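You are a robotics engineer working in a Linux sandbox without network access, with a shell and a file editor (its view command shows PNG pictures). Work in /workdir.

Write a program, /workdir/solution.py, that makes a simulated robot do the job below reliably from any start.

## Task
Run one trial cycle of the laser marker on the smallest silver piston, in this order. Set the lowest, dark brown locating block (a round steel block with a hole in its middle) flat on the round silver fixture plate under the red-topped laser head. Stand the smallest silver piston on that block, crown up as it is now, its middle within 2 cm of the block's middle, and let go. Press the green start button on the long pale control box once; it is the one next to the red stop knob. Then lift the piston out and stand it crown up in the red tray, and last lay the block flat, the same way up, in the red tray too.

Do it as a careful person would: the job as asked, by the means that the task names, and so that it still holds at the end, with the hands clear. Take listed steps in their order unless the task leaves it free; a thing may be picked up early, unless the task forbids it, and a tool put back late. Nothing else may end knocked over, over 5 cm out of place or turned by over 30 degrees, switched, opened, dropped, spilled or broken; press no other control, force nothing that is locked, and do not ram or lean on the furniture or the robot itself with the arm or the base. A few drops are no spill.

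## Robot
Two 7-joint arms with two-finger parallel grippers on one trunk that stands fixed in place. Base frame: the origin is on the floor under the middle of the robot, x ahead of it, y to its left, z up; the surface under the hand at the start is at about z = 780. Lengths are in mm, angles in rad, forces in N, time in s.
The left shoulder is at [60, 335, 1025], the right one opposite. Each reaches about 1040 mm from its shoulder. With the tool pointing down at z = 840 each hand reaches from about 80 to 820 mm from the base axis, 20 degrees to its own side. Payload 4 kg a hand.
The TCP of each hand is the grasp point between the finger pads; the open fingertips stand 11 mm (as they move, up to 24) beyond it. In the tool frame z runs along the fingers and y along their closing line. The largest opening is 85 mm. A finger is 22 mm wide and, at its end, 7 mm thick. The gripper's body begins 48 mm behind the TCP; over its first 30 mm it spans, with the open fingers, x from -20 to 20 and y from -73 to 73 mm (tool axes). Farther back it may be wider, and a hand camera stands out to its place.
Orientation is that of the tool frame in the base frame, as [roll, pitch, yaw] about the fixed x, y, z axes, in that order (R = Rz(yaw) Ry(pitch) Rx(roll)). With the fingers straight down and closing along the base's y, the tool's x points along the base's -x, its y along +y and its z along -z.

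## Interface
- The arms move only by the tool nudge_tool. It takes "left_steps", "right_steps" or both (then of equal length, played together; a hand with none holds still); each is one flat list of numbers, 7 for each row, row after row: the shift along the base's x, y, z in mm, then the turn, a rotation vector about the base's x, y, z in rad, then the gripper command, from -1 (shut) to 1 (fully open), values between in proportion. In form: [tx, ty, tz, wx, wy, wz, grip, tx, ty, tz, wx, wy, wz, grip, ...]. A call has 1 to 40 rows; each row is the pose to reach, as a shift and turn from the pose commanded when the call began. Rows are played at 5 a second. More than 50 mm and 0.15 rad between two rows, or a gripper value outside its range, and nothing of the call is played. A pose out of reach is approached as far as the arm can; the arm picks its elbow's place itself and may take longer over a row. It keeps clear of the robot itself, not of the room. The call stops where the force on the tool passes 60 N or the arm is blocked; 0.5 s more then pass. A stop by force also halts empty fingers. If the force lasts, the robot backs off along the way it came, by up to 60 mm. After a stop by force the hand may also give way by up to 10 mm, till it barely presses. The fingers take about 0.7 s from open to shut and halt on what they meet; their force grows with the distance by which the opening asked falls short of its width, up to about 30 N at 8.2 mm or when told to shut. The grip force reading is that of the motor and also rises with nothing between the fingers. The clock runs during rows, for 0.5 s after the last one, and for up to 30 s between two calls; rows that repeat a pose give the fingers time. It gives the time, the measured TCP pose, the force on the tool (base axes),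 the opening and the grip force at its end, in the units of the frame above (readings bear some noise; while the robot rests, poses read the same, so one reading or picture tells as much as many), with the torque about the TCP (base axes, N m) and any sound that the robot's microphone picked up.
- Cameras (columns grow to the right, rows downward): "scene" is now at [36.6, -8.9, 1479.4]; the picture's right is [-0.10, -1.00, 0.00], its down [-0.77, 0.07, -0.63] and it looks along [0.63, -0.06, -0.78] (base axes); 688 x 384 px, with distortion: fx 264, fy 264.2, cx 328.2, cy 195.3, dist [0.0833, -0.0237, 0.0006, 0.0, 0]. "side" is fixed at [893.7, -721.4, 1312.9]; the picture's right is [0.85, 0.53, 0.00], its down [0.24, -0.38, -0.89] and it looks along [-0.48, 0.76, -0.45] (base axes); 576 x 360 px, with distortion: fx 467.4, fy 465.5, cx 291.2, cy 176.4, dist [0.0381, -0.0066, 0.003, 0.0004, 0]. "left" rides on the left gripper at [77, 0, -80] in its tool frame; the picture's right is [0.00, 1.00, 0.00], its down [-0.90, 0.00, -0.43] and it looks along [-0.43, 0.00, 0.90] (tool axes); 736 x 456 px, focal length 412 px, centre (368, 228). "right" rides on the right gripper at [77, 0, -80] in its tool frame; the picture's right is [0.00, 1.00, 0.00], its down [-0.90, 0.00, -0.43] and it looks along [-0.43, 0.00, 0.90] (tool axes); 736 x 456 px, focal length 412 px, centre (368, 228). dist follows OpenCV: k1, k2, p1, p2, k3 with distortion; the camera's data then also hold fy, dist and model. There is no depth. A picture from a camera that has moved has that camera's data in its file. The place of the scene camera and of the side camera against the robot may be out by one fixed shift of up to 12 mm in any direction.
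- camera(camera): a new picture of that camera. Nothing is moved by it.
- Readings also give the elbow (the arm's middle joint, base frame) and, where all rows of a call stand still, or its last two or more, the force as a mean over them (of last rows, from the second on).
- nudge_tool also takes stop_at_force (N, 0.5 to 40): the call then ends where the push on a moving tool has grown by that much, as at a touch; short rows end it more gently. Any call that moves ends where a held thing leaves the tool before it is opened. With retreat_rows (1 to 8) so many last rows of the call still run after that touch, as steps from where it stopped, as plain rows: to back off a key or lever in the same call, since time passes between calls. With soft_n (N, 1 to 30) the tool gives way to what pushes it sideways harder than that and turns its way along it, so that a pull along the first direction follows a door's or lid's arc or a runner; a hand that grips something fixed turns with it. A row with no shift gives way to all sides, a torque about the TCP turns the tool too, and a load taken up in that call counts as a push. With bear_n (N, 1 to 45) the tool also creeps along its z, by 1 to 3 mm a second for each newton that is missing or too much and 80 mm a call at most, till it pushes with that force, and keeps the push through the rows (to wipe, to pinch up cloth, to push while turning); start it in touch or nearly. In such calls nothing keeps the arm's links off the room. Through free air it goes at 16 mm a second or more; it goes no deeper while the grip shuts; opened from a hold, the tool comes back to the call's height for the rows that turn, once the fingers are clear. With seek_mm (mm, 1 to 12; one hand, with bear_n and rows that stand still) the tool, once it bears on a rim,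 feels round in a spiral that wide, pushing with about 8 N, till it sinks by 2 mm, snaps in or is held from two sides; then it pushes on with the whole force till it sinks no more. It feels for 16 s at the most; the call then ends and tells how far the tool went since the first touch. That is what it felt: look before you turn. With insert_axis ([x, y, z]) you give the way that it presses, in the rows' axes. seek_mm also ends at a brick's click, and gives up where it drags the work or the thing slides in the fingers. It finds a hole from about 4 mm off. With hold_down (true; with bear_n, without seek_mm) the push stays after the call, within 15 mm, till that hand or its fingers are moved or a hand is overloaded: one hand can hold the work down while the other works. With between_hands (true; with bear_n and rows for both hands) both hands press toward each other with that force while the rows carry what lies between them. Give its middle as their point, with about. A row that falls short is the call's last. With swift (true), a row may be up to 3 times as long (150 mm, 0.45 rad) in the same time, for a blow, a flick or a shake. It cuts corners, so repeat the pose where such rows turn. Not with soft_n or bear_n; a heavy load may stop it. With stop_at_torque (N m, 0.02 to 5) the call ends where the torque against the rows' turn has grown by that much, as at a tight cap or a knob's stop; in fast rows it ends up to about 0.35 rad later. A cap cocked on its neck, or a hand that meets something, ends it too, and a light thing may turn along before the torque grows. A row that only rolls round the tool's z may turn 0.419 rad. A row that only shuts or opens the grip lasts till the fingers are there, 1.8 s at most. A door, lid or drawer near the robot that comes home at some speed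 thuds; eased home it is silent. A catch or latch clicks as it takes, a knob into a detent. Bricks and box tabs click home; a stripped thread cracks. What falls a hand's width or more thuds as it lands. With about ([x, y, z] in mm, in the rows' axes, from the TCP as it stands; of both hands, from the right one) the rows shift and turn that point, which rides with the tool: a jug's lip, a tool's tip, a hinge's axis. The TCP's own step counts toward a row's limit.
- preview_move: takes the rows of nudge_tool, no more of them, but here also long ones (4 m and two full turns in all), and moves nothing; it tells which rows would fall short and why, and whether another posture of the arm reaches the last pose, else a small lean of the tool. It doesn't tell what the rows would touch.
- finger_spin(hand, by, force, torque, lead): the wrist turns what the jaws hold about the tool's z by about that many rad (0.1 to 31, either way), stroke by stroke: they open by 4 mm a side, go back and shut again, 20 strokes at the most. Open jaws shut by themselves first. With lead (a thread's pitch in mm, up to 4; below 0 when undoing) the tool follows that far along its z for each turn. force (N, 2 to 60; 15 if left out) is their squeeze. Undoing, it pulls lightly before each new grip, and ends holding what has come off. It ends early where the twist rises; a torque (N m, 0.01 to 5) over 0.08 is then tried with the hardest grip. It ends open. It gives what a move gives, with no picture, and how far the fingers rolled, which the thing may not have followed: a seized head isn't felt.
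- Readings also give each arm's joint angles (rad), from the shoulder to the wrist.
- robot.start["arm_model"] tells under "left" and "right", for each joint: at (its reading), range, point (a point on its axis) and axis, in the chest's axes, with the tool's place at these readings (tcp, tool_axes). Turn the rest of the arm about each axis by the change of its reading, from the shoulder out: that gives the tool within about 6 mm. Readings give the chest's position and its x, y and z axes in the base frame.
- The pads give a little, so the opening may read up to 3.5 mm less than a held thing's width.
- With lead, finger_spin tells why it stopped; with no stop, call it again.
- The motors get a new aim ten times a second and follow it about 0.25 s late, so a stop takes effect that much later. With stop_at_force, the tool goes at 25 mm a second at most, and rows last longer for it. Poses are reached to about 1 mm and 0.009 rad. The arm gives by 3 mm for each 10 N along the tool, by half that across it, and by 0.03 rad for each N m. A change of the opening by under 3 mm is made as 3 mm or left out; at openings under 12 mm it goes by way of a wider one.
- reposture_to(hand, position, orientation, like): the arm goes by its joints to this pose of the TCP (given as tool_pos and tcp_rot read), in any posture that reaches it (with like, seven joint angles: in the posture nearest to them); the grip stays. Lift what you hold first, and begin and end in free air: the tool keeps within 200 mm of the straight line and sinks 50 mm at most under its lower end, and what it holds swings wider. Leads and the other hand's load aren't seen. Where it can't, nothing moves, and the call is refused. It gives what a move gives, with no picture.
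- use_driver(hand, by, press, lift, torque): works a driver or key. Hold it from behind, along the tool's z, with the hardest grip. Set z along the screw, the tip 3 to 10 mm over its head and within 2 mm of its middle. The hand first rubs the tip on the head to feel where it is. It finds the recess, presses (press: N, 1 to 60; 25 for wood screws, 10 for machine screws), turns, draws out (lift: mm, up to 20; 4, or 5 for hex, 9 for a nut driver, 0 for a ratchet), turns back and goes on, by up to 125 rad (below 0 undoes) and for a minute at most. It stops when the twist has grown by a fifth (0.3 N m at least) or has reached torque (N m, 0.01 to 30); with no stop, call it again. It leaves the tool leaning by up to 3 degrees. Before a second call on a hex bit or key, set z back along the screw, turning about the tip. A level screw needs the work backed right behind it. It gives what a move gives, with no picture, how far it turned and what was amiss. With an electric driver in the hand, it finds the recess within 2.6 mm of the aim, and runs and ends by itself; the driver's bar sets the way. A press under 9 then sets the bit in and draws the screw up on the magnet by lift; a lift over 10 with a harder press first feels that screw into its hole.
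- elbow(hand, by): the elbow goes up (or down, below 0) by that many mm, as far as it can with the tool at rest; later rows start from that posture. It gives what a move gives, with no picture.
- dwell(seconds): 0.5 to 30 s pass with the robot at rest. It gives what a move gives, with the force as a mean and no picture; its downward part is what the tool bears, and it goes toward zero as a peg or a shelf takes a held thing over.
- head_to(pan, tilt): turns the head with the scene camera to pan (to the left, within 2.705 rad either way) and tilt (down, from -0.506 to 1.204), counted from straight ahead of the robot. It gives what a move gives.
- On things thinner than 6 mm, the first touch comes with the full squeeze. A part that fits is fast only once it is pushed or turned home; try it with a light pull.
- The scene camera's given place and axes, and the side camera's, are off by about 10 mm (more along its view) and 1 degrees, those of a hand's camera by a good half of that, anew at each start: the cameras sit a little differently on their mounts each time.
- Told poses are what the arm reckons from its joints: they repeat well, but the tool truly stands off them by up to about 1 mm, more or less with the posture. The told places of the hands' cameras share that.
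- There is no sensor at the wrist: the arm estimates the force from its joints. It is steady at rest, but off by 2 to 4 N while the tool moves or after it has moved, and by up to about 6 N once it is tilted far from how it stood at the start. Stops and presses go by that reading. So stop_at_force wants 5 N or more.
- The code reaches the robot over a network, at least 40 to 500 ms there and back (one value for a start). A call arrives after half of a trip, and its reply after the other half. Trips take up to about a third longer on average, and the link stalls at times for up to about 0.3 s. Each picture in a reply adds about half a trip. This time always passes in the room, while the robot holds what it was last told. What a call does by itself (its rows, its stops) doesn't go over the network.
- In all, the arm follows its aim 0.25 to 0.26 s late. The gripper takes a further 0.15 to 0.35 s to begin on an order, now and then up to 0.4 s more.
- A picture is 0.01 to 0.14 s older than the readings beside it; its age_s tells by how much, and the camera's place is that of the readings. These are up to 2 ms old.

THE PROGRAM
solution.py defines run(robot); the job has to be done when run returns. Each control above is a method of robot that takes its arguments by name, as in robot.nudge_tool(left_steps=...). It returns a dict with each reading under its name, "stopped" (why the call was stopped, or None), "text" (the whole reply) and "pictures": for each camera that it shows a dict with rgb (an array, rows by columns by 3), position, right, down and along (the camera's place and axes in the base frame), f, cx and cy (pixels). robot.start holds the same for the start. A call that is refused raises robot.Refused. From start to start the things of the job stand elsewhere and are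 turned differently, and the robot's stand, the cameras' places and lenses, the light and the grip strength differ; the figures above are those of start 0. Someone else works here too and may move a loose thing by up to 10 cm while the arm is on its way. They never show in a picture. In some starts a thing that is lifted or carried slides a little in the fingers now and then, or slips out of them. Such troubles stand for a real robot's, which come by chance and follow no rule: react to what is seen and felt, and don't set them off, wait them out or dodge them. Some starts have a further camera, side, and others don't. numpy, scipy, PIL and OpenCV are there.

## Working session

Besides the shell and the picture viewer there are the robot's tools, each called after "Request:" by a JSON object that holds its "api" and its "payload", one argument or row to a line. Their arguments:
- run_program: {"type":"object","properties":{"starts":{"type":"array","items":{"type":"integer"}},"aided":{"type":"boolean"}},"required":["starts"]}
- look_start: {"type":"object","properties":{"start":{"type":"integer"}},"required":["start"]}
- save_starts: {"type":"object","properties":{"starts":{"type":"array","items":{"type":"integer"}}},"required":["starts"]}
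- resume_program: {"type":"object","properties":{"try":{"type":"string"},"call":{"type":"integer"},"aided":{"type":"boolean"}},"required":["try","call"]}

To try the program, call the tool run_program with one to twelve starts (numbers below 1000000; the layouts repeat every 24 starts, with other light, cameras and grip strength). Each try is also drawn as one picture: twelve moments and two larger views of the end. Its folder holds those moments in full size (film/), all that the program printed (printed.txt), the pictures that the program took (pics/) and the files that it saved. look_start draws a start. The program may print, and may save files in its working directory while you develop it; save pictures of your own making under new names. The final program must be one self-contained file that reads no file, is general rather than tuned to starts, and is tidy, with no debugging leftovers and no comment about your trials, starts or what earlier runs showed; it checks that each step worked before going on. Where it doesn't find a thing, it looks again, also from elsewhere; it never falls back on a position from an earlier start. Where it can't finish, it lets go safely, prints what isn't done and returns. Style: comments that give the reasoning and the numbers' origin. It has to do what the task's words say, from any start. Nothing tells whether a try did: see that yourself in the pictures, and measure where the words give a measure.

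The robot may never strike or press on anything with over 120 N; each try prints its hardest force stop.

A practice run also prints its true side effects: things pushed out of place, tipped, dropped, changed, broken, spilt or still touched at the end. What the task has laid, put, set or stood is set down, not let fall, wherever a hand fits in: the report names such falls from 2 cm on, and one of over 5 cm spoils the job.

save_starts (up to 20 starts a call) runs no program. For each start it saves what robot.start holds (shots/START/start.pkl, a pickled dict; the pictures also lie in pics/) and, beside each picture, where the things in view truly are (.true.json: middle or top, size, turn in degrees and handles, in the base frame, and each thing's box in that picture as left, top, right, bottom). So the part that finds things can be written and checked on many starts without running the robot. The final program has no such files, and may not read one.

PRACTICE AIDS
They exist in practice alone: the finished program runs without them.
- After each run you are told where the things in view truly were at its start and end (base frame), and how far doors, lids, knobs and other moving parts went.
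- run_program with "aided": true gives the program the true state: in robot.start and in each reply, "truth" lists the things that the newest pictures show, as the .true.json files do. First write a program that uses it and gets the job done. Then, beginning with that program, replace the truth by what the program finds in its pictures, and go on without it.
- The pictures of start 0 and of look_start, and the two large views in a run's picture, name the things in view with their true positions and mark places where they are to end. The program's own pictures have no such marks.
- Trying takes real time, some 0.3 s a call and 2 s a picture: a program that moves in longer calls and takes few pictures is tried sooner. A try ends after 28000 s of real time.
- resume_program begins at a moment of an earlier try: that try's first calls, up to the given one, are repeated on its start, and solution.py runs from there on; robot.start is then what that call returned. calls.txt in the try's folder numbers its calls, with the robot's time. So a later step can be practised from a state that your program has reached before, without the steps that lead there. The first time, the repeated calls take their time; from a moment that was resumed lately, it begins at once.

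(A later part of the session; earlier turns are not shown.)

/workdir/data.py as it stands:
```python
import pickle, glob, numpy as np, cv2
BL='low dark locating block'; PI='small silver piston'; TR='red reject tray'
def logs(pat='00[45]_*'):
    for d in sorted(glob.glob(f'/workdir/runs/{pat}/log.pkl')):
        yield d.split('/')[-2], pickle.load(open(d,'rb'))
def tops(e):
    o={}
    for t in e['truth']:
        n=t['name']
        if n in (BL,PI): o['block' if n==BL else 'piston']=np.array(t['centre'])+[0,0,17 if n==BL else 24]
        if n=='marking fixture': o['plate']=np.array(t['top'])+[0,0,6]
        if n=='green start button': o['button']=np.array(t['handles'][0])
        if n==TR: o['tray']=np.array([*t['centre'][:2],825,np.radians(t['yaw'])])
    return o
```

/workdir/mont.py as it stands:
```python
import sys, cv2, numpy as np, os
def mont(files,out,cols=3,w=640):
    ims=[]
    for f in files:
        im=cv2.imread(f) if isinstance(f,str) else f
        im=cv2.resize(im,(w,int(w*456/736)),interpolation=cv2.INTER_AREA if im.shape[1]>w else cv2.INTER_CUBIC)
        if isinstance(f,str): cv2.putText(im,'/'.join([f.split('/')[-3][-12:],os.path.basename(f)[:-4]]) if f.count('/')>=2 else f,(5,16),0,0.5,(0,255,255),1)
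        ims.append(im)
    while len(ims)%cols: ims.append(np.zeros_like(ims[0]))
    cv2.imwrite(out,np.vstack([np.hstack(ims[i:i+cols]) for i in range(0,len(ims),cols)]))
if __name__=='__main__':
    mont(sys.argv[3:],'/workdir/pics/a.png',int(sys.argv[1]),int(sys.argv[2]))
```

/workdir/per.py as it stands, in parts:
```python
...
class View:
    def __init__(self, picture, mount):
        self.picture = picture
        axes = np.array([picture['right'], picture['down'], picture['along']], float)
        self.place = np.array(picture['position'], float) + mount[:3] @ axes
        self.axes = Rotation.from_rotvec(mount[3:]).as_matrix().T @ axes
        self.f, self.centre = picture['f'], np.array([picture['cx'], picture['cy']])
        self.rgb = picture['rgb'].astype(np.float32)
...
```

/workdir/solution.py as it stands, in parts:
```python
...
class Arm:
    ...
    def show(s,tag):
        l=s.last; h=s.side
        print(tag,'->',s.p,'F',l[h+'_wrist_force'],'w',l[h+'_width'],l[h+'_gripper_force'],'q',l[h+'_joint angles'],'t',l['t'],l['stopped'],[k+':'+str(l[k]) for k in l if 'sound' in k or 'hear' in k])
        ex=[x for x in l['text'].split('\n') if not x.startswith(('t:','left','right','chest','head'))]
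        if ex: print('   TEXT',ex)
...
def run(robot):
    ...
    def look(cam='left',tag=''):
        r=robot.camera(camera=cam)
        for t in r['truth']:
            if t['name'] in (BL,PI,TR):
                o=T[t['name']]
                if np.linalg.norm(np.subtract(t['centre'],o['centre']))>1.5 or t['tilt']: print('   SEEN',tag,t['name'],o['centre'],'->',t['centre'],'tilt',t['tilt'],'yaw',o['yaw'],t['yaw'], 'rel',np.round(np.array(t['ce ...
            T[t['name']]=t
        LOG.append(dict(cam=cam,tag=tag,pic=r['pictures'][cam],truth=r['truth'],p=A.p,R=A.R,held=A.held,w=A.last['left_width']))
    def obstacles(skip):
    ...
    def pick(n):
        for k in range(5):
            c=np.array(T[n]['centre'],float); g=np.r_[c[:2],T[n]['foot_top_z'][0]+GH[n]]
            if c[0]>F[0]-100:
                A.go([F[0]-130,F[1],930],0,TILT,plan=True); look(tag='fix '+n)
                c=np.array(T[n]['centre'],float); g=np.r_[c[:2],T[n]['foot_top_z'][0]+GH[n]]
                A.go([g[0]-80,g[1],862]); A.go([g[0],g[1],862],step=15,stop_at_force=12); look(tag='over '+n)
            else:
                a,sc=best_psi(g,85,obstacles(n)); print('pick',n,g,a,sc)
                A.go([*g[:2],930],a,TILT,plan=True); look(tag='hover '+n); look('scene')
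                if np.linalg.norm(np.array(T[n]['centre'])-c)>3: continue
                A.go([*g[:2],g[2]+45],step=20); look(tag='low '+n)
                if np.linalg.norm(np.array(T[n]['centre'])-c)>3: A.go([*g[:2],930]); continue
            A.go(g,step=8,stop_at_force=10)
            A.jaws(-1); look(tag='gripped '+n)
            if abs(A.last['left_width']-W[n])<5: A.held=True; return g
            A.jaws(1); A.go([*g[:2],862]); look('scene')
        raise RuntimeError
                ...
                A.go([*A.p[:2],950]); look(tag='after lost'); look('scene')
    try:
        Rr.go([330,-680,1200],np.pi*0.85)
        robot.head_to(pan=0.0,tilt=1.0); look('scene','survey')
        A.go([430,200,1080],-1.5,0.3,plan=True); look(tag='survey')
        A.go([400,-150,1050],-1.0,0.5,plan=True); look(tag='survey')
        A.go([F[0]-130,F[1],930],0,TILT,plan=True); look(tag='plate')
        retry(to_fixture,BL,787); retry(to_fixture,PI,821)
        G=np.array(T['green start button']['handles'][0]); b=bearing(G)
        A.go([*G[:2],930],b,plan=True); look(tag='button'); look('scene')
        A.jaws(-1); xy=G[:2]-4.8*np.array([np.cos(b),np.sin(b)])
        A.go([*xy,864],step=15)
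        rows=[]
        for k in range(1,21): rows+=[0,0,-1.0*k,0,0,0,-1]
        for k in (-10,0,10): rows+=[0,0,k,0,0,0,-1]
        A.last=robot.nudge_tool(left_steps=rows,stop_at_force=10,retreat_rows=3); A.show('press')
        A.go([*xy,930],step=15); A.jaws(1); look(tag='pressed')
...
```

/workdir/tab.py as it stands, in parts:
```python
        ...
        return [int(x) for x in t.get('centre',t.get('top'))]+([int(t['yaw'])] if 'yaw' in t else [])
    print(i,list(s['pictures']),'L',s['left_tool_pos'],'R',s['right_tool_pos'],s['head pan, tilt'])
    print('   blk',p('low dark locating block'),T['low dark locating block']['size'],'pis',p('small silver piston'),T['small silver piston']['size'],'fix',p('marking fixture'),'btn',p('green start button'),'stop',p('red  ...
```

```bash
cd /workdir && sed -n 1,60p runs/005_start3/printed.txt | cut -c1-210 | grep -v TEXT | sed -n 6,24p; grep -h "SEEN" runs/005_start{2,11,12,4,5,6,7,8,9,10}/printed.txt | grep -E "lifted|carry|over tray|above" | awk '{print}' | sed -E 's/\[[0-9., -]+\] -> \[[0-9., -]+\]//; s/yaw [-0-9.]+ [-0-9.]+//; s/low dark locating block/B/g; s/small silver piston/P/g' | grep -v "tilt 0 " | head -30
python3 -c "
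from data import *
from mont import mont
ims=[]
for n,L in list(logs())[3:6]:
    for e in L:
        if e['tag']=='monitor': ims.append(e['pic']['rgb'][:200,150:520,::-1].copy())
mont(ims,'pics/a.png',3,600)"
```

```text
go [300. 151. 930.] -2.40  -> [299.8 151.  930.4] F [0.5, 2.2, -1.2] w 85.2 0.0 q [-0.679, 1.049, -1.552, 1.967, 0.459, 1.166, 1.37] t 27.0 None []
go [300. 151. 850.] -2.40  -> [299.7 150.2 849.6] F [1.1, 1.9, -0.9] w 85.2 0.1 q [-0.625, 1.162, -1.379, 2.037, 0.602, 1.012, 1.384] t 28.8 None []
go [300. 151. 805.] -2.40  -> [300.3 151.5 805.1] F [-0.3, 1.6, -0.4] w 85.2 0.0 q [-0.6, 1.222, -1.281, 2.063, 0.695, 0.927, 1.388] t 31.3 None []
jaws -> [300.9 152.  805.8] F [2.5, 1.7, -0.7] w 71.6 42.3 q [-0.597, 1.215, -1.279, 2.065, 0.695, 0.925, 1.382] t 33.4 None []
go [300. 151. 825.] -2.40  -> [299.1 151.  823.9] F [0.4, 1.1, -12.7] w 71.6 42.2 q [-0.613, 1.19, -1.321, 2.061, 0.656, 0.953, 1.388] t 34.5 None []
   SEEN lifted low dark locating block low dark locating block [300.0, 151.0, 797.0] -> [298.0, 150.0, 815.0] tilt 0 yaw -31.0 -31.0 rel [-1.1 -1.  -8.9]
go [300. 151. 863.] -2.40  -> [300.8 150.6 863.7] F [0.1, 2.1, -12.3] w 71.6 42.9 q [-0.63, 1.141, -1.419, 2.026, 0.588, 1.047, 1.37] t 36.0 None []
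   SEEN lifted more low dark locating block low dark locating block [298.0, 150.0, 815.0] -> [299.0, 150.0, 856.0] tilt 0 yaw -31.0 -31.0 rel [-1.8 -0.6 -7.7]
go [541. 256. 863.] 0.00  -> [541.  256.3 863.1] F [0.1, 0.6, -9.8] w 70.8 40.0 q [0.25, 0.456, 0.005, 2.285, -0.611, -0.26, 0.393] t 42.5 None []
   SEEN carry low dark locating block low dark locating block [299.0, 150.0, 856.0] -> [542.0, 255.0, 853.0] tilt 0 yaw -31.0 103.0 rel [  1.   -1.3 -10.1]
go [631. 256. 862.] 0.00  -> [630.1 255.7 861.7] F [-1.1, -0.4, -8.4] w 70.8 40.2 q [0.274, 0.571, 0.124, 2.014, -0.62, -0.073, 0.436] t 44.2 None []
   SEEN carry2 low dark locating block low dark locating block [542.0, 255.0, 853.0] -> [631.0, 255.0, 851.0] tilt 0 yaw 103.0 103.0 rel [  0.9  -0.7 -10.7]
go [741. 256. 862.] 0.00  -> [741.8 256.1 861.8] F [-1.5, -0.6, -10.3] w 70.8 40.1 q [0.332, 0.75, 0.3, 1.634, -0.604, 0.178, 0.393] t 47.2 None []
go [741. 256. 822.] 0.00  -> [740.9 256.5 822.6] F [0.6, -0.3, -9.4] w 70.8 39.7 q [0.265, 0.81, 0.197, 1.656, -0.607, 0.07, 0.422] t 49.4 None []
   SEEN above low dark locating block low dark locating block [631.0, 255.0, 851.0] -> [742.0, 256.0, 812.0] tilt 1 yaw 103.0 103.0 rel [  1.1  -0.5 -10.6]
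go [741. 256. 804.] 0.00  -> [740.4 256.1 815.2] F [0.4, 1.7, -6.5] w 70.8 40.2 q [0.269, 0.824, 0.195, 1.655, -0.611, 0.061, 0.412] t 52.2 stopped in row 10 (left hand): the force on the tool changed by as muc
   SEEN down low dark locating block low dark locating block [742.0, 256.0, 812.0] -> [741.0, 255.0, 805.0] tilt 0 yaw 103.0 103.0 rel [  0.6  -1.1 -10.2]
jaws -> [741.2 256.  813.2] F [-0.6, -0.6, 0.3] w 85.2 0.0 q [0.265, 0.829, 0.192, 1.651, -0.609, 0.059, 0.414] t 54.4 None []
   SEEN let go low dark locating block low dark locating block [741.0, 255.0, 805.0] -> [743.0, 255.0, 804.0] tilt 0 yaw 103.0 103.0 rel [ 1.8 -1.  -9.2]
   SEEN lifted P P  tilt 1  rel [ 0.   0.1 -5.7]
   SEEN carry P P  tilt 1  rel [-0.9  0.6 -9.2]
   SEEN over tray P P  tilt 2  rel [ 0.   0.5 -9.7]
   SEEN above P P  tilt 1  rel [ 0.4  0.8 -8.5]
   SEEN carry B B  tilt 1  rel [-1.2  0.  -7. ]
   SEEN over tray B B  tilt 1  rel [ -0.2   1.7 -12.4]
   SEEN above B B  tilt 3  rel [ -1.2   1.7 -16.7]
   SEEN lifted B B  tilt 1  rel [ 0.2 -0.4 -8. ]
   SEEN lifted more B B  tilt 1  rel [-0.2 -0.4 -8.5]
   SEEN carry B B  tilt 1  rel [-0.1  0.  -7.9]
   SEEN carry2 B B  tilt 1  rel [ 0.2  0.2 -8.5]
   SEEN above B B  tilt 1  rel [ 0.1 -0.1 -8.8]
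   SEEN lifted P P  tilt 1  rel [ 0.4 -0.1 -6.6]
   SEEN above P P  tilt 1  rel [ 0.6 -0.2 -5.9]
   SEEN above P P  tilt 1  rel [-0.4  0.1 -6.4]
   SEEN carry B B  tilt 1  rel [ 0.2  0.2 -7.9]
   SEEN over tray B B  tilt 1  rel [ 0.6 -0.3 -7.7]
   SEEN lifted B B  tilt 1  rel [-0.2  0.2 -8.3]
   SEEN lifted more B B  tilt 1  rel [-0.6  0.1 -8.4]
   SEEN carry B B  tilt 1  rel [-0.6  0.7 -9.1]
   SEEN over tray P P  tilt 1  rel [ 1.4  0.4 -5.5]
   SEEN lifted B B  tilt 1  rel [ 0.   0.6 -8. ]
   SEEN above B B  tilt 1  rel [ 0.7  0.7 -7.7]
   SEEN carry2 B B  tilt 1  rel [-0.2  0.  -7.9]
   SEEN lifted more P P  tilt 1  rel [-0.2 -0.4 -7.2]
   SEEN over tray P P  tilt 1  rel [-0.3 -0.4 -4.7]
   SEEN lifted B B  tilt 1  rel [-0.1  0.2 -9.1]
   SEEN lifted more B B  tilt 1  rel [ 0.5  0.8 -9.1]
   SEEN carry B B  tilt 1  rel [ 0.1  0.6 -9.1]
   SEEN carry2 B B  tilt 1  rel [ 0.1 -0.2 -9.1]
```

View /workdir/pics/a.png

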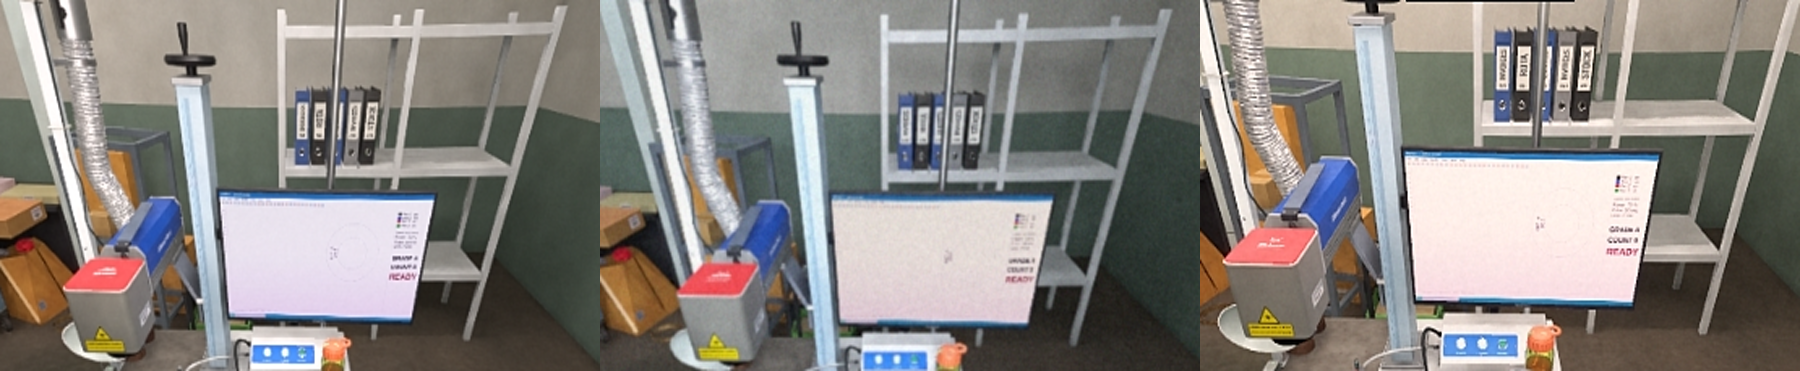

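```bash
cd /workdir && python3 -c "
from data import *
import cv2
ims=[]
for n,L in list(logs()):
    for e in L:
        if e['tag']=='monitor':
            im=e['pic']['rgb'][...,::-1]
            m=(im[...,2].astype(int)-im[...,1]>40)&(im[...,0]>im[...,1]); m[:,:370]=0; m[:120]=0; m[200:]=0; m[:,440:]=0
            ys,xs=np.nonzero(m)
            if len(ys): y,x=int(np.median(ys)),int(np.median(xs)); ims.append(cv2.resize(im[y-26:y+10,x-18:x+18],(252,252),interpolation=cv2.INTER_LANCZOS4))
ims=ims[:12]
cv2.imwrite('pics/a.png',np.vstack([np.hstack(ims[:6]),np.hstack(ims[6:12])]))"; grep -A2 "^press" runs/005_start{3,4}/printed.txt | cut -c1-400
```

```text
runs/005_start3/printed.txt:press -> [ 535.8 -319.9  874.5] F [-1.9, 1.3, -1.4] w 0.0 32.2 q [0.597, 1.121, -0.88, 1.07, -1.941, -0.728, 2.485] t 107.9 None ['heard:click']
runs/005_start3/printed.txt-   TEXT ['heard: click']
runs/005_start3/printed.txt-go [ 535. -321.  930.] -0.94  -> [ 535.1 -321.3  930.3] F [0.5, 1.9, -1.6] w 0.0 32.5 q [0.597, 1.072, -0.946, 1.0, -2.002, -0.838, 2.571] t 109.2 None []
--
runs/005_start4/printed.txt:press -> [ 534.6 -271.5  882.8] F [0.4, -1.8, -0.3] w 0.0 30.9 q [0.688, 0.904, -0.426, 1.267, -2.419, -0.456, 2.634] t 113.7 None ['heard:click']
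runs/005_start4/printed.txt-   TEXT ['a touch in row 19; it went on from row 21', 'heard: click']
runs/005_start4/printed.txt-go [ 535. -271.  930.] -0.91  -> [ 535.2 -271.1  929.6] F [0.8, -0.4, 0.0] w 0.0 31.3 q [0.672, 0.855, -0.473, 1.211, -2.477, -0.567, 2.695] t 115.2 None []
```

View /workdir/pics/a.png

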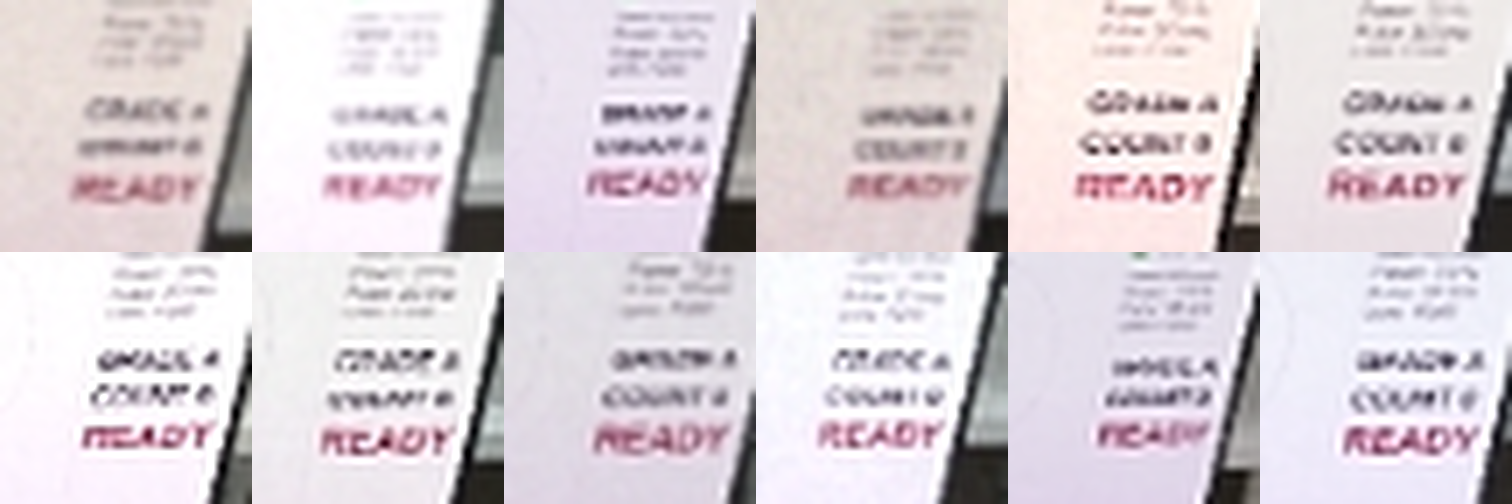

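```bash
cd /workdir && cat > main.py <<'EOF'
"""One trial cycle of the laser marker: block on the plate, piston on the block,
start button, piston into the tray, block into the tray.

The left arm does everything and finds everything with its own camera. The laser
head leaves no room for an upright hand, so the hand always leans by TILT, camera
on top. That also puts the camera almost straight above the grasp point, and a
hand pose is just a position and a heading (the way the fingers point, seen from
above). Lengths are in mm, angles in rad, forces in N, all in the base frame.
"""
from dataclasses import dataclass

import cv2
import numpy as np
from scipy.optimize import least_squares
from scipy.signal import fftconvolve
from scipy.spatial.transform import Rotation


@dataclass(frozen=True)
class Disc:
    """A thing whose top is a circle, with its catalogue-like measures."""
    name: str
    radius: float
    inner: float          # radius of the hole, bowl or boss in its middle
    usual_top: float      # height at which to look for its top first
    least_score: float    # how clearly it must show (see spot)
    height: float = 0.0
    grip: float = 0.0     # height of the grasp point over its foot


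BENCH = 780.0
# Both are gripped high, so that the finger links stay above the tray's rim.
BLOCK = Disc('block', 36.0, 7.0, BENCH + 34, 0.40, height=34.0, grip=28.0)
PISTON = Disc('piston', 28.1, 15.8, BENCH + 48, 0.42, height=48.0, grip=32.0)
PLATE = Disc('fixture plate', 37.3, 11.7, BENCH + 7, 0.20)    # grey on white: faint
BUTTON = Disc('start button', 15.0, 0.0, BENCH + 50, 0.40)

TRAY_HALF = np.array([113.7, 68.4])    # outside of the rim
TRAY_CORNER = 13.5
TRAY_WALL = 9.0                        # from the outside of the rim to the floor's edge
TRAY_FLOOR = BENCH + 4
TRAY_RIM = BENCH + 45

TILT = 0.63
SHOULDER = np.array([60.0, 335.0, 1025.0])
WRIST = 309.5                          # from the grasp point back to the wrist's middle
FULL_OPENING = 85.0
# Elbow high and outward, wrist joints in the middle of their ranges.
EASY_POSTURE = [0.3, 0.3, 0.2, 2.2, 0.3, 0.0, -0.4]

# The lens hangs 269 over the plate and the leaning hand rises 185 over its grasp
# point. The head's housing reaches 65 toward the robot and the hand 45 ahead.
HEADROOM = BENCH + 92
HEAD_FRONT = 130.0
CARRY_FOOT = TRAY_RIM + 18             # clears the rim even after a slide in the fingers
HOVER = BENCH + 160                    # the camera then sees about 350 by 230 of the bench

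# Poses (x, y, z, heading) whose pictures overlap and cover the bench within reach.
LOOKOUTS = [(520, 310, 990, 0.0), (585, 310, 990, 0.0), (400, 470, 1010, -1.5),
            (410, 270, 1010, -1.6), (410, 60, 1020, -1.5), (420, -130, 1030, -1.3),
            (380, -260, 1010, -1.3)]
# Other angles on the same bench, for what glare or the fingers have hidden.
SPARE_LOOKOUTS = [(590, 180, 980, 0.0), (590, 440, 980, 0.0), (480, 20, 1000, -0.6),
                  (480, -220, 1000, -0.8), (260, -330, 990, -1.5), (270, -40, 990, -1.7),
                  (280, 190, 970, -2.2), (300, 420, 970, -1.9), (460, 560, 990, -0.6)]


class Unfinished(Exception):
    """The job cannot go on."""


class Slipped(Exception):
    """What was held has left the fingers."""


def direction(heading):
    return np.array([np.cos(heading), np.sin(heading)])


def at(xy, z):
    return np.array([xy[0], xy[1], z], float)


def apart(a, b):
    """Distance seen from above."""
    return float(np.hypot(a[0] - b[0], a[1] - b[1]))


# ---------------------------------------------------------------- seeing

class View:
    """A hand camera picture; mount is the camera's shift and turn from its told place."""

    def __init__(self, picture, mount):
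        self.picture = picture
        axes = np.array([picture['right'], picture['down'], picture['along']], float)
        self.place = np.array(picture['position'], float) + mount[:3] @ axes
        self.axes = Rotation.from_rotvec(mount[3:]).as_matrix().T @ axes
        self.focal, self.centre = picture['f'], np.array([picture['cx'], picture['cy']])
        self.rgb = picture['rgb']
        self.size = np.array(self.rgb.shape[1::-1])

    def pixels(self, xy, z):
        points = np.concatenate([xy, np.full((*xy.shape[:-1], 1), z)], axis=-1)
        local = (points - self.place) @ self.axes.T
        return local[..., :2] / np.maximum(local[..., 2:], 1e-3) * self.focal + self.centre

    def on_level(self, uv, z):
        """Where the rays through these pixels meet the level z."""
        rays = (uv - self.centre) / self.focal @ self.axes[:2] + self.axes[2]
        return self.place[:2] + rays[..., :2] * (z - self.place[2]) / rays[..., 2:]

    def sample(self, xy, z, blur=0.7):
        """Colours at a 2-D array of places on the level z, and which of them are in view."""
        uv = self.pixels(xy, z).astype(np.float32)
        image = cv2.GaussianBlur(self.rgb.astype(np.float32), (0, 0), blur)
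        colour = cv2.remap(image, uv, None, cv2.INTER_LINEAR, borderMode=cv2.BORDER_REPLICATE)
        return colour, ((uv > 1) & (uv < self.size - 2)).all(axis=-1)

    def plan(self, z, cell):
        """The picture redrawn as a map of the level z, where circles are true circles."""
        corners = self.on_level(np.array([(0, 0), (1, 0), (0, 1), (1, 1)]) * self.size, z)
        spans = zip(corners.min(axis=0), corners.max(axis=0))
        grid = np.dstack(np.meshgrid(*(np.arange(low, high, cell) for low, high in spans)))
        pixels_per_cell = cell * self.focal / (self.place[2] - z)
        return (grid, *self.sample(grid, z, max(0.7, pixels_per_cell / 2)))

    def band(self, centre, z, inner, outer):
        """The colours between two circles."""
        radii = np.linspace(inner, outer, 6)
        colour, seen = self.sample(centre + radii[None, :, None] * SPOKES[:, None, :], z)
        return colour[seen] + 1 if seen.any() else np.ones((1, 3))


SPOKES = direction(np.linspace(0, 2 * np.pi, 96, endpoint=False)).T


def round_shapes(view, disc, z):
    """Places where the edges run like the disc's two concentric circles.

    Only the direction of an edge counts, not its sign or strength, because the
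    piston's crown is a mirror and shows anything from black to white.
    """
    cell = disc.radius / 22
    grid, colour, seen = view.plan(z, cell)
    root = np.sqrt(colour)
    slope = cv2.Sobel(root, -1, 1, 0) + 1j * cv2.Sobel(root, -1, 0, 1)
    edge = seen * (slope ** 2).sum(axis=2) / ((np.abs(slope) ** 2).sum(axis=2) + 4.0)  # 4: grain
    offset = np.arange(-32, 33)[None, :] + 1j * np.arange(-32, 33)[:, None]

    def ringness(radius):
        ring = np.exp(-((np.abs(offset) - radius / cell) / 0.8) ** 2)
        ring /= ring.sum()
        match = fftconvolve(edge, ring * np.exp(-2j * np.angle(offset)), 'same').real
        # A third of a circle may lie outside the picture without loss.
        return np.maximum(match, 0) / np.maximum(fftconvolve(seen, ring, 'same'), 0.65)

    scales = np.linspace(0.84, 1.16, 9)    # covers a wrong level and the mount's error
    scores = [np.sqrt(ringness(s * disc.radius) * ringness(s * (disc.inner or disc.radius)))
              for s in scales]
    score, best = np.max(scores, axis=0).astype(np.float32), np.argmax(scores, axis=0)
    peaks = np.argwhere((score >= cv2.dilate(score, np.ones((15, 15)))) & (score > 0.4))
    return [(grid[p], scales[best[p]] * disc.radius, score[p]) for p in map(tuple, peaks)]


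def fit_circle(view, centre, radius, z):
    """Fit to the sharpest edge along each spoke; also tells the share of spokes that agree."""
    for window in (2.5, 1.2):
        radii = radius + np.arange(-window, window + 0.01, 0.2)
        colour, seen = view.sample(centre + radii[None, :, None] * SPOKES[:, None, :], z)
        edge = np.linalg.norm(np.gradient(np.sqrt(colour), axis=1), axis=2).argmax(axis=1)
        seen = seen.all(axis=1)
        used = seen & (edge > 0) & (edge < len(radii) - 1)
        if used.sum() < 24:
            return centre, radius, 0.0
        terms = np.c_[SPOKES, np.ones(len(SPOKES))][used]
        offsets, change = radii[edge][used] - radius, np.zeros(3)
        for scale in (3, 2, 1, 1, 0.5, 0.5, 0.4, 0.4):    # stray spokes lose their say
            weight = 1 / (1 + ((offsets - terms @ change) / scale) ** 2)
            change = np.linalg.lstsq(terms * weight[:, None], offsets * weight, rcond=None)[0]
        centre, radius = centre + change[:2], radius + change[2]
    return centre, radius, (np.abs(offsets - terms @ change) < 0.6).sum() / max(seen.sum(), 60)


def is_red(colour):
    return colour[..., 0] > 1.55 * colour[..., 1:].max(axis=-1) + 8    # brown stays under 1.35


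def is_grey(colour):
    return colour.max(axis=-1) < 1.3 * colour.min(axis=-1)             # leaves room for a cast


def colours_fit(view, disc, centre, radius, z):
    face = view.band(centre, z, radius * disc.inner / disc.radius + 3, radius - 3)
    around = np.median(view.band(centre, z, radius + 5, radius + 14), axis=0)
    red, green, blue = middle = np.median(face, axis=0)
    if disc is BLOCK:
        return 1.06 * green < red < 1.5 * green and red > 1.05 * blue
    if disc is PISTON:
        return is_grey(face).mean() > 0.7 and np.percentile(face, 85) > 90
    if disc is PLATE:
        return is_grey(middle) and is_grey(around) and around.mean() >= middle.mean() > 80
    beside_stop_knob = is_red(view.band(centre, z, 50, 95)).mean() > 0.02
    return green > 1.25 * max(red, blue) and is_grey(around) and beside_stop_knob


def spot(view, disc, z, near=None):
    """The middle of the disc's top, looked for about the level z, or None.

    The true level follows from how large the circle appears. With near, only a
    circle within 15 of that place counts, and it may be a fainter one.
    """
    found, least = None, disc.least_score * (1.0 if near is None else 0.6)
    for centre, radius, score in round_shapes(view, disc, z):
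        centre, radius, share = fit_circle(view, centre, radius, z)
        top = view.place + (at(centre, z) - view.place) * disc.radius / radius
        if (score * share > least and (near is None or apart(top, near) < 15)
                and colours_fit(view, disc, centre, radius, z)):
            found, least = top, score * share
    return found


def fit_mount(sightings, top):
    """The mount's error that makes all sightings of the resting block agree, and the misfit."""
    def misfit(unknown):
        errors = []
        for picture, outline in sightings:
            xy = View(picture, unknown[:6]).on_level(outline, BLOCK.usual_top)
            centre = xy.mean(axis=0)
            errors += [*(centre - unknown[6:]),
                       np.linalg.norm(xy - centre, axis=1).mean() - BLOCK.radius]
        # The last terms hold what the sightings leave open near zero.
        return np.r_[errors, unknown[:3] / 25, unknown[3:6] / 0.04]

    fit = least_squares(misfit, np.r_[np.zeros(6), top[:2]], x_scale=[1] * 3 + [0.003] * 3 + [1] * 2)
    return fit.x[:6], np.abs(fit.fun[:-6]).max()


def in_tray_axes(xy, tray):
    """A tray is (x, y, heading of its long side)."""
    return (xy - tray[:2]) @ np.c_[direction(tray[2]), direction(tray[2] + np.pi / 2)]


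def tray_gap(xy, tray):
    """Distance to the outside of the rim, negative within."""
    over = np.abs(in_tray_axes(xy, tray)) - (TRAY_HALF - TRAY_CORNER)
    return (np.linalg.norm(np.maximum(over, 0), axis=-1)
            + np.minimum(over.max(axis=-1), 0) - TRAY_CORNER)


def hidden(view, uv, load):
    """Which pixels the fingers (lower corners of the picture) or their load may cover."""
    covered = (uv[..., 1] > 270) & (np.abs(uv[..., 0] - view.centre[0]) > 100)
    if load is not None:
        disc, top = load
        covered |= np.linalg.norm(view.on_level(uv, top[2]) - top[:2], axis=-1) < disc.radius + 5
    return covered


def red_map(view, load, cell):
    """A map at the rim's level: its places, which are red, and which surely are not."""
    grid, colour, seen = view.plan(TRAY_RIM, cell)
    red = is_red(colour) & seen
    return grid, red, seen & ~red & ~hidden(view, view.pixels(grid, TRAY_RIM), load)


def spot_tray(view, load=None):
    """The tray's pose (or None), and whether enough of its outline showed to be sure of it."""
    cell = 4.0
    grid, red, other = red_map(view, load, cell)
    if red.sum() * cell ** 2 < 5000:    # a sixth of the tray, thrice the stop knob
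        return None, False
    local = np.dstack(np.meshgrid(*[np.arange(-33, 34) * cell] * 2))
    fits = []
    for heading in np.arange(0, np.pi, np.pi / 36):
        shape = tray_gap(local, np.array([0, 0, heading])) < 0
        score = fftconvolve(1.0 * red - other, shape, 'same')
        fits.append((score.max(), *grid.reshape(-1, 2)[score.argmax()], heading))
    tray = np.array(max(fits)[1:])

    mask = is_red(cv2.GaussianBlur(view.rgb, (0, 0), 1)).astype(np.uint8)
    contours = cv2.findContours(mask, cv2.RETR_EXTERNAL, cv2.CHAIN_APPROX_NONE)[0]
    uv = max(contours, key=cv2.contourArea)[::3, 0]
    uv = uv[((uv > 2) & (uv < view.size - 3)).all(axis=1) & ~hidden(view, uv, load)]
    if len(uv) < 30:
        return tray, False
    # From the side the outline takes in the outer wall, which draws in by 6 at its foot.
    levels = [(view.on_level(uv, TRAY_RIM - 45 * down), 6 * down) for down in (0, 0.5, 1)]

    def misfit(pose):
        return np.min([tray_gap(xy, pose) + inset for xy, inset in levels], axis=0)

    for scale in (6, 1.5):
        tray = least_squares(misfit, tray, loss='cauchy', f_scale=scale, x_scale=(1, 1, 0.01)).x
    on_outline = np.abs(misfit(tray)) < 3
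    local = in_tray_axes(levels[0][0][on_outline], tray)
    # Two sides alone could be either corner; three fix the pose.
    sides = [((sign * local[:, k] > TRAY_HALF[k] - 4)
              & (np.abs(local[:, 1 - k]) < TRAY_HALF[1 - k] - TRAY_CORNER)).sum() > 10
             for k in (0, 1) for sign in (-1, 1)]
    return tray, on_outline.mean() > 0.6 and sum(sides) >= 3


def tray_still_there(view, tray, load):
    """Whether what shows of the rim is red, and the bench just outside it is not."""
    grid, red, other = red_map(view, load, 2.0)
    gap = tray_gap(grid, tray)
    rim, outside = (gap > -9) & (gap < -3), (gap > 8) & (gap < 30)
    return ((red & rim).sum() > max(40, 3 * (other & rim).sum())
            and (red & outside).sum() < 0.1 * (other & outside).sum())


# ---------------------------------------------------------------- moving

def hand_axes(heading):
    """The tool's x, y and z as columns."""
    x = at(np.cos(TILT) * direction(heading), np.sin(TILT))
    z = at(np.sin(TILT) * direction(heading), -np.cos(TILT))
    return np.c_[x, np.cross(z, x), z]


def bearing(place):
    return np.arctan2(place[1] - SHOULDER[1], place[0] - SHOULDER[0])


def hand_balls(opening):
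    """The hand's low parts as balls (x, y, z, radius) in the tool frame."""
    half = opening / 2
    out = np.sqrt(57.5 ** 2 - (half - 5.7) ** 2) - 44.2    # the pads swing out as they close
    balls = []
    for side in (-1, 1):
        balls += [(x, side * (half + 4), z + out, 5) for x in (-7, 7) for z in (7, -8, -22)]
        for x in (-14, 0, 14):                             # links and body
            balls += [(x, side * (half + 11), out - 34, 6), (x, side * (half + 25), out - 40, 6),
                      (x, side * (half / 2 + 46), -60, 6), (x, side * 66, -85, 6)]
        balls += [(-57, side * 12, z, 5) for z in (-83, -110)]    # box under the wrist
    return np.array(balls)


def clearance(points, radii, obstacles):
    """Least gap of some balls to obstacles, each a (distance from above, top level)."""
    least = np.inf
    for distance, top in obstacles:
        beside, above = distance(points[:, :2]), points[:, 2] - top
        gap = np.where((beside > 0) & (above > 0), np.hypot(beside, above), np.maximum(beside, above))
        least = min(least, (gap - radii).min())
    return least


class Arm:
    """The left arm with its leaning hand."""

    def __init__(self, robot):
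        self.robot = robot
        self.reply = robot.start
        self.grip = 1.0
        self.held = None
        self.wrist_limit = np.inf    # how far ahead the wrist may go

    @property
    def place(self):
        return np.array(self.reply['left_tool_pos'], float)

    @property
    def axes(self):
        return Rotation.from_euler('xyz', self.reply['left_tcp_rot']).as_matrix()

    @property
    def heading(self):
        return np.arctan2(self.axes[1, 0], self.axes[0, 0])

    def headings(self, place):
        """The range of headings with which the arm is at ease at a place.

        The wrist has to be 290 to 712 from the shoulder (elbow folded, stretched),
        and 360 from where an upright upper arm would end, since the shoulder flips
        over there. Near things are taken with the wrist swung out to the left.
        """
        lever, distance = WRIST * np.sin(TILT), apart(place, SHOULDER)
        rise = place[2] + WRIST * np.cos(TILT) - SHOULDER[2]
        nearest = np.sqrt(max(290 ** 2 - rise ** 2, 360 ** 2 - (421 - rise) ** 2, 0))
        farthest = np.sqrt(712 ** 2 - rise ** 2)

        def angle(cosine):
            return np.arccos(np.clip(cosine, -1, 1))

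        least, most = (angle((distance ** 2 + lever ** 2 - reach ** 2) / (2 * distance * lever))
                       for reach in (nearest, farthest))
        inward = -least if least > 0 else min(most, 0.6, (distance - lever - nearest) / 80)
        turn = min(angle((place[0] - self.wrist_limit) / lever), 2.7)
        low, high = np.clip(bearing(place) + np.array([-most, inward]), -turn, turn)
        return low, high

    def reposture(self, place, heading):
        orientation = Rotation.from_matrix(hand_axes(heading)).as_euler('xyz')
        self.reply = self.robot.reposture_to(hand='left', position=[float(v) for v in place],
                                             orientation=orientation.tolist(), like=EASY_POSTURE)

    def play(self, way, force=None):
        """Go through (x, y, z, heading) poses; True unless stopped.

        Rows are the difference to the measured pose, which makes up for any sag.
        """
        guard = {} if force is None else {'stop_at_force': force}
        for first in range(0, len(way), 40):
            rows = []
            for pose in way[first:first + 40]:
                turn = Rotation.from_matrix(hand_axes(pose[3]) @ self.axes.T).as_rotvec()
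                rows += [*(pose[:3] - self.place), *turn, self.grip]
            self.reply = self.robot.nudge_tool(left_steps=[float(v) for v in rows], **guard)
            stopped = self.reply['stopped']
            if self.held and ('left the tool' in (stopped or '') or not self.feels(self.held)):
                self.held = None
                raise Slipped
            if stopped:
                return False
        return True

    def way(self, corners, heading, step):
        """Poses along straight legs, turning evenly but always within easy reach."""
        corners = np.array([self.place, *corners])
        run = np.r_[0, np.cumsum(np.linalg.norm(np.diff(corners, axis=0), axis=1) + 1e-3)]
        fine = np.array([np.interp(np.linspace(0, run[-1], 200), run, c) for c in corners.T]).T
        wanted = np.linspace(self.heading, self.heading if heading is None else heading, 200)
        eased = [np.clip(h, *self.headings(p)) for p, h in zip(fine[1:], wanted[1:])]
        fine = np.c_[fine, [self.heading, *eased]]
        change = np.diff(fine, axis=0)
        rows = np.maximum(np.linalg.norm(change[:, :3], axis=1) / step, np.abs(change[:, 3]) / 0.11)
        rows = np.r_[0, np.cumsum(rows + 1e-9)]
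        marks = np.linspace(0, rows[-1], int(np.ceil(rows[-1])) + 1)[1:]
        return np.array([np.interp(marks, rows, c) for c in fine.T]).T

    def feel(self, goal, force, step):
        """Move gently until something is touched; True if it was."""
        return not self.play(self.way([goal], None, step), force)

    def move(self, *corners, heading=None, step=30.0):
        """Move through free air (30 a row is 150 mm/s) and make sure of arriving."""
        for attempt in range(4):
            way = self.way(corners, heading, step)
            arrived = self.play(way)
            if apart(self.place, way[-1]) < 2.5 and abs(self.place[2] - way[-1, 2]) < 2.5 \
                    and abs(self.heading - way[-1, 3]) < 0.04:
                return
            if not arrived and 'force' in self.reply['stopped']:
                break
            corners = corners[-1:]
            # Short twice: a joint is at its end. Unwinding it takes room.
            if attempt == 1 and self.place[2] > HEADROOM:
                self.reposture(self.place, self.heading)
        raise Unfinished(f'the hand did not get to {np.round(corners[-1])}')

    def jaws(self, opening):
        self.grip = 2 * opening / FULL_OPENING - 1
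        self.reply = self.robot.nudge_tool(left_steps=[0, 0, 0, 0, 0, 0, self.grip] * 2)

    def feels(self, disc):
        """Whether the opening is the disc's width, less up to 3.5 for the pads."""
        return -5 < self.reply['left_width'] - 2 * disc.radius < 3


def park_right_arm(robot):
    """Up and out to its own side, clear of the tray, the button and the left arm."""
    shift = np.array([330.0, -680.0, 1200.0]) - robot.start['right_tool_pos']
    count = max(int(np.linalg.norm(shift) / 30), 5)
    rows = [np.r_[shift * share, 0, 0, -0.47 * share, 1]
            for share in np.linspace(0, 1, count + 1)[1:]]
    robot.nudge_tool(right_steps=np.concatenate(rows).tolist())


# ---------------------------------------------------------------- the job

class Job:
    def __init__(self, robot):
        self.robot = robot
        self.arm = Arm(robot)
        self.mount = np.zeros(6)
        self.tops = {}          # the middle of each disc's top, as last seen
        self.tray = None
        self.hang = None        # from the grasp point to the middle of the held thing's foot
        self.placed = {}        # where block and piston have been set down and seen to stand
        self.pressed = False

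    # ---- getting about

    def head_front(self):
        """Beyond this x the hand has to stay low."""
        return self.tops[PLATE][0] - HEAD_FRONT if PLATE in self.tops else np.inf

    def go(self, goal, heading=None):
        """Move the empty hand; under the laser head it goes in and out low and straight."""
        arm, front = self.arm, self.head_front()
        if goal[0] > front + 5:
            goal = at(goal, min(goal[2], HEADROOM))
            if arm.place[0] <= front + 5:
                self.go(at((front, goal[1]), max(goal[2], min(arm.place[2], HOVER))), heading)
                arm.move(at((front, goal[1]), goal[2]))
            arm.move(goal, heading=heading, step=15)
            return
        if arm.place[0] > front + 5:
            arm.move(at(arm.place, HEADROOM - 2), step=15)
            arm.move(at((front, arm.place[1]), HEADROOM - 2), step=20)
        if arm.place[2] < HEADROOM + 20 and goal[2] > HEADROOM + 20:
            arm.move(at(arm.place, HEADROOM + 25), step=20)
        arm.move(goal, heading=heading)

    def stand_off(self, xy, z, ahead, heading=None):
        """A hand pose from which xy lies so far ahead, outside the laser head's zone."""
        if xy[0] > self.head_front():
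            return at((min(xy[0] - ahead, self.head_front()), xy[1]), z), 0.0
        heading = bearing(xy) if heading is None else heading
        for _ in range(3):    # place and easy heading depend on each other
            place = at(xy[:2] - ahead * direction(heading), z)
            heading = np.clip(heading, *self.arm.headings(place))
        return place, heading

    def obstacles(self, but):
        found = [(lambda xy, disc=disc: np.linalg.norm(xy - self.tops[disc][:2], axis=1) - disc.radius,
                  self.tops[disc][2]) for disc in (BLOCK, PISTON) if disc is not but and disc in self.tops]
        if self.tray is not None:
            found.append((lambda xy: np.abs(tray_gap(xy, self.tray) + TRAY_WALL / 2) - TRAY_WALL / 2,
                          TRAY_RIM))
        return found

    def best_heading(self, disc, grasp, opening):
        """The heading that leaves the hand most room at a grasp point, and a mark for it."""
        balls, obstacles = hand_balls(opening), self.obstacles(but=disc)
        low, high = self.arm.headings(grasp)
        low_above, high_above = self.arm.headings(grasp + (0, 0, 65))
        low, high = max(low, low_above), min(high, high_above)
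        easy = 0.0 if grasp[0] > self.head_front() else bearing(grasp)
        marks = []
        for heading in np.linspace(min(low, high), high, 30):
            room = clearance(balls[:, :3] @ hand_axes(heading).T + grasp, balls[:, 3], obstacles)
            marks.append((min(room, 12) - 2 * abs(heading - easy), heading))
        mark, heading = max(marks)
        return heading, mark

    # ---- finding

    def look(self):
        return View(self.robot.camera(camera='left')['pictures']['left'], self.mount)

    def load(self):
        disc = self.arm.held
        return disc and (disc, self.arm.place + self.hang + (0, 0, disc.height))

    def survey(self, lookout):
        """Note, roughly, whatever is still missing and shows from this lookout."""
        self.go(at((min(lookout[0], self.head_front()), lookout[1]), lookout[2]), lookout[3])
        view = self.look()
        for disc in (BLOCK, PISTON, PLATE, BUTTON):
            top = None if disc in self.tops else spot(view, disc, disc.usual_top)
            if top is not None and top[2] > BENCH - 30:    # not something down on the floor
                self.tops[disc] = top
        if self.tray is None:
            self.tray = spot_tray(view)[0]

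    def search(self, name, measure, last_seen=None):
        """Measure a thing where it is thought to be; failing that, look for it, nearby first."""
        lookouts = LOOKOUTS + SPARE_LOOKOUTS
        if last_seen is not None:
            lookouts = sorted(lookouts, key=lambda lookout: apart(lookout, last_seen))
        if measure():
            return
        for lookout in lookouts:
            self.survey(lookout)
            if measure():
                return
        raise Unfinished(f'the {name} was not found')

    def find(self, disc):
        """Measure the middle of a disc's top from close by."""
        def measure():
            if disc not in self.tops:
                return False
            for ahead, higher in ((30, 0), (30, 0), (70, 45)):
                guess = self.tops[disc]
                height = max(HOVER, guess[2] + 95) + higher
                self.go(*self.stand_off(guess, height, ahead, self.near_heading(guess)))
                view = self.look()
                top = spot(view, disc, guess[2])
                if top is None and abs(guess[2] - disc.usual_top) > 15:
                    top = spot(view, disc, disc.usual_top)
                if top is not None:
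                    self.tops[disc] = top
                    if apart(top, guess) < 30:    # else it was seen too much from the side
                        return True
            del self.tops[disc]
            return False

        self.search(disc.name, measure, self.tops.get(disc))
        return self.tops[disc]

    def near_heading(self, xy):
        """Keep the heading when already close by, to save needless turning."""
        return self.arm.heading if apart(self.arm.place, xy) < 100 else None

    def measure_tray(self):
        """Look at the tray from above until three of its sides show."""
        for height in (980, 1010, 1040):
            if self.tray is None:
                return False
            # A held thing hides what is straight below.
            self.go(*self.stand_off(self.tray, height, 150 if self.arm.held else 60))
            tray, sure = spot_tray(self.look(), self.load())
            if tray is not None:
                self.tray = tray
            if sure:
                return True
        self.tray = None
        return False

    def find_tray(self):
        self.search('red tray', self.measure_tray, self.tray)

    def calibrate(self):
        """Learn how the camera really sits by seeing the block from five poses.

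        Turning the hand tells a shift of the camera from a shift of the block, and
        rising tells a tilt from a shift. If the sightings disagree, the block was
        moved or misread in between, and all are taken anew.
        """
        for _ in range(4):
            top = self.find(BLOCK)
            low, high = self.arm.headings(at(top, HOVER))
            first = min(high, max(bearing(top), low + 1.3))
            second = max(low, first - 1.3)
            sightings = []
            for heading, rise, ahead, aside in ((first, 0, 60, 60), (first, -45, 20, 0),
                                                (second, -45, 20, 0), (second, 0, 60, -60),
                                                (second, 50, 40, 0)):
                xy = top[:2] + aside * direction(heading + np.pi / 2)
                self.go(*self.stand_off(xy, HOVER + rise, ahead, heading))
                view = self.look()
                seen = spot(view, BLOCK, BLOCK.usual_top)
                if seen is not None:
                    outline = view.pixels(seen[:2] + BLOCK.radius * SPOKES[::8], seen[2])
                    sightings.append((view.picture, outline))
            if len(sightings) >= 4:
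                mount, misfit = fit_mount(sightings, top)
                if misfit < 2.0:    # the arm itself is only true to about 1
                    self.mount = mount
                    return
        raise Unfinished('the hand camera could not be calibrated')

    def prepare(self):
        park_right_arm(self.robot)
        self.arm.reposture(LOOKOUTS[0][:3], LOOKOUTS[0][3])
        for lookout in LOOKOUTS:
            if len(self.tops) < 4 or self.tray is None:
                self.survey(lookout)
        self.arm.wrist_limit = self.find(PLATE)[0] - 172    # wrist clear of the laser head
        self.calibrate()
        self.find(PISTON)
        self.find_tray()
        self.arm.wrist_limit = self.find(PLATE)[0] - 172

    # ---- handling

    def pick(self, disc):
        """Grip a disc; False if it was not where it had just been seen."""
        arm = self.arm
        top = self.find(disc)
        below_top = np.array([0, 0, disc.height - disc.grip])
        heading, _ = self.best_heading(disc, top - below_top, FULL_OPENING)
        self.go(at(top[:2] - 15 * direction(heading), top[2] + 50), heading)
        top = spot(self.look(), disc, top[2], near=top)
        if top is None:
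            return False
        self.tops[disc] = top
        arm.move(at(top, min(arm.place[2], top[2] + 28)), step=15)    # fingertips 12 above it
        if arm.feel(top - below_top, force=10, step=6):
            return False
        # A last look, so as not to close on a thing that has been moved meanwhile.
        top = spot(self.look(), disc, top[2], near=top)
        if top is None or apart(top, arm.place) > 6:
            return False
        arm.jaws(0)
        if not arm.feels(disc):
            return False
        arm.held, self.hang = disc, np.array([0, 0, -disc.grip])
        self.placed.pop(disc, None)
        return True

    def measure_hang(self):
        """See how the held thing sits, for it may have slid."""
        view, (disc, expected) = self.look(), self.load()
        top = spot(view, disc, expected[2], near=expected)
        if top is not None:
            self.hang = top - (0, 0, disc.height) - self.arm.place
        return view

    def carry(self, *corners, heading=None, step=30.0):
        """Take the held thing's foot over these places, just high enough to clear everything."""
        level = CARRY_FOOT - self.hang[2]
        if max(xy[0] for xy in (self.arm.place, *corners)) > self.head_front() + 5:
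            level = min(level, HEADROOM)
        if abs(self.arm.place[2] - level) > 3:
            self.arm.move(at(self.arm.place, level), step=12)
        self.arm.move(*(at(xy, level) for xy in corners), heading=heading, step=step)

    def route(self, goal, obstacles):
        """A way with one bend that avoids passing over other things, should the load slip."""
        start, plate = self.arm.place[:2], self.tops[PLATE]
        bends = [(start + goal) / 2] + [np.array([x, y])    # over the free front of the bench
                                        for x in np.linspace(plate[0] - 460, plate[0] - 200, 8)
                                        for y in np.linspace(plate[1] - 620, plate[1] + 60, 18)]

        def cost(bend):
            total = 0.0
            for a, b in ((start, bend), (bend, goal)):
                points = np.linspace(a, b, 30)
                too_near = sum(np.maximum(60 - distance(points), 0).mean() for distance, _ in obstacles)
                total += apart(a, b) * (1 + 0.3 * too_near)
            return total

        return min(bends, key=cost), goal

    def set_down(self, foot, opening=FULL_OPENING):
        """Lower the held thing until it is borne and let go; False if that is not at its level."""
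        arm, disc = self.arm, self.arm.held
        self.measure_hang()
        goal = foot - self.hang
        arm.move(at(goal, arm.place[2]), step=15)
        # Forces read up to 4 wrong in motion; the piston tips only under far more than 8.
        touched = arm.feel(goal + (0, 0, 8), force=8, step=6) or arm.feel(goal - (0, 0, 16), 7, 1.5)
        self.measure_hang()
        if not touched or abs(arm.place[2] + self.hang[2] - foot[2]) > 9:
            return False
        self.let_go(opening)
        self.tops[disc] = foot + (0, 0, disc.height)
        return True

    def let_go(self, opening=FULL_OPENING):
        """Open, and rise straight out of the way."""
        arm = self.arm
        arm.held = None
        arm.jaws(opening)
        arm.move(at(arm.place, max(arm.place[2], HEADROOM - 2)), step=12)
        if opening < FULL_OPENING:
            arm.jaws(FULL_OPENING)

    def put_aside(self):
        """Stand the held thing on the nearest free piece of the bench."""
        disc, plate = self.arm.held, self.tops[PLATE]
        self.leave_fixture()
        obstacles = self.obstacles(but=disc)
        spots = np.array([(plate[0] - back, plate[1] - right)
                          for back in (280, 340, 400) for right in range(0, 500, 50)], float)
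        room = np.min([np.full(len(spots), 120.0)] + [distance(spots) for distance, _ in obstacles], axis=0)
        marks = room - 0.1 * np.linalg.norm(spots - self.arm.place[:2], axis=1)
        for xy in spots[np.argsort(-marks)[:3]]:
            self.carry(xy, heading=bearing(xy))
            if self.set_down(at(xy, BENCH)):
                return
        raise Unfinished(f'no free place for the {disc.name}')

    def gate(self):
        """Straight before the plate: from here on the way in is free of the other pistons."""
        return self.tops[PLATE][:2] - (200, 0)

    def leave_fixture(self):
        if self.arm.place[0] > self.head_front():
            self.carry(np.array([self.gate()[0], self.arm.place[1]]), step=20)
            self.measure_hang()

    def seat(self, disc):
        """Where the disc's foot belongs in the fixture."""
        return at(self.tops[PLATE], PLATE.usual_top) if disc is BLOCK else self.tops[BLOCK]

    def bring_to_fixture(self, disc):
        plate = self.tops[PLATE]
        if self.arm.place[0] < self.gate()[0]:
            self.carry(*self.route(self.gate(), self.obstacles(but=disc)), heading=0.0)
        self.carry(plate[:2] - (90, 0), heading=0.0, step=20)
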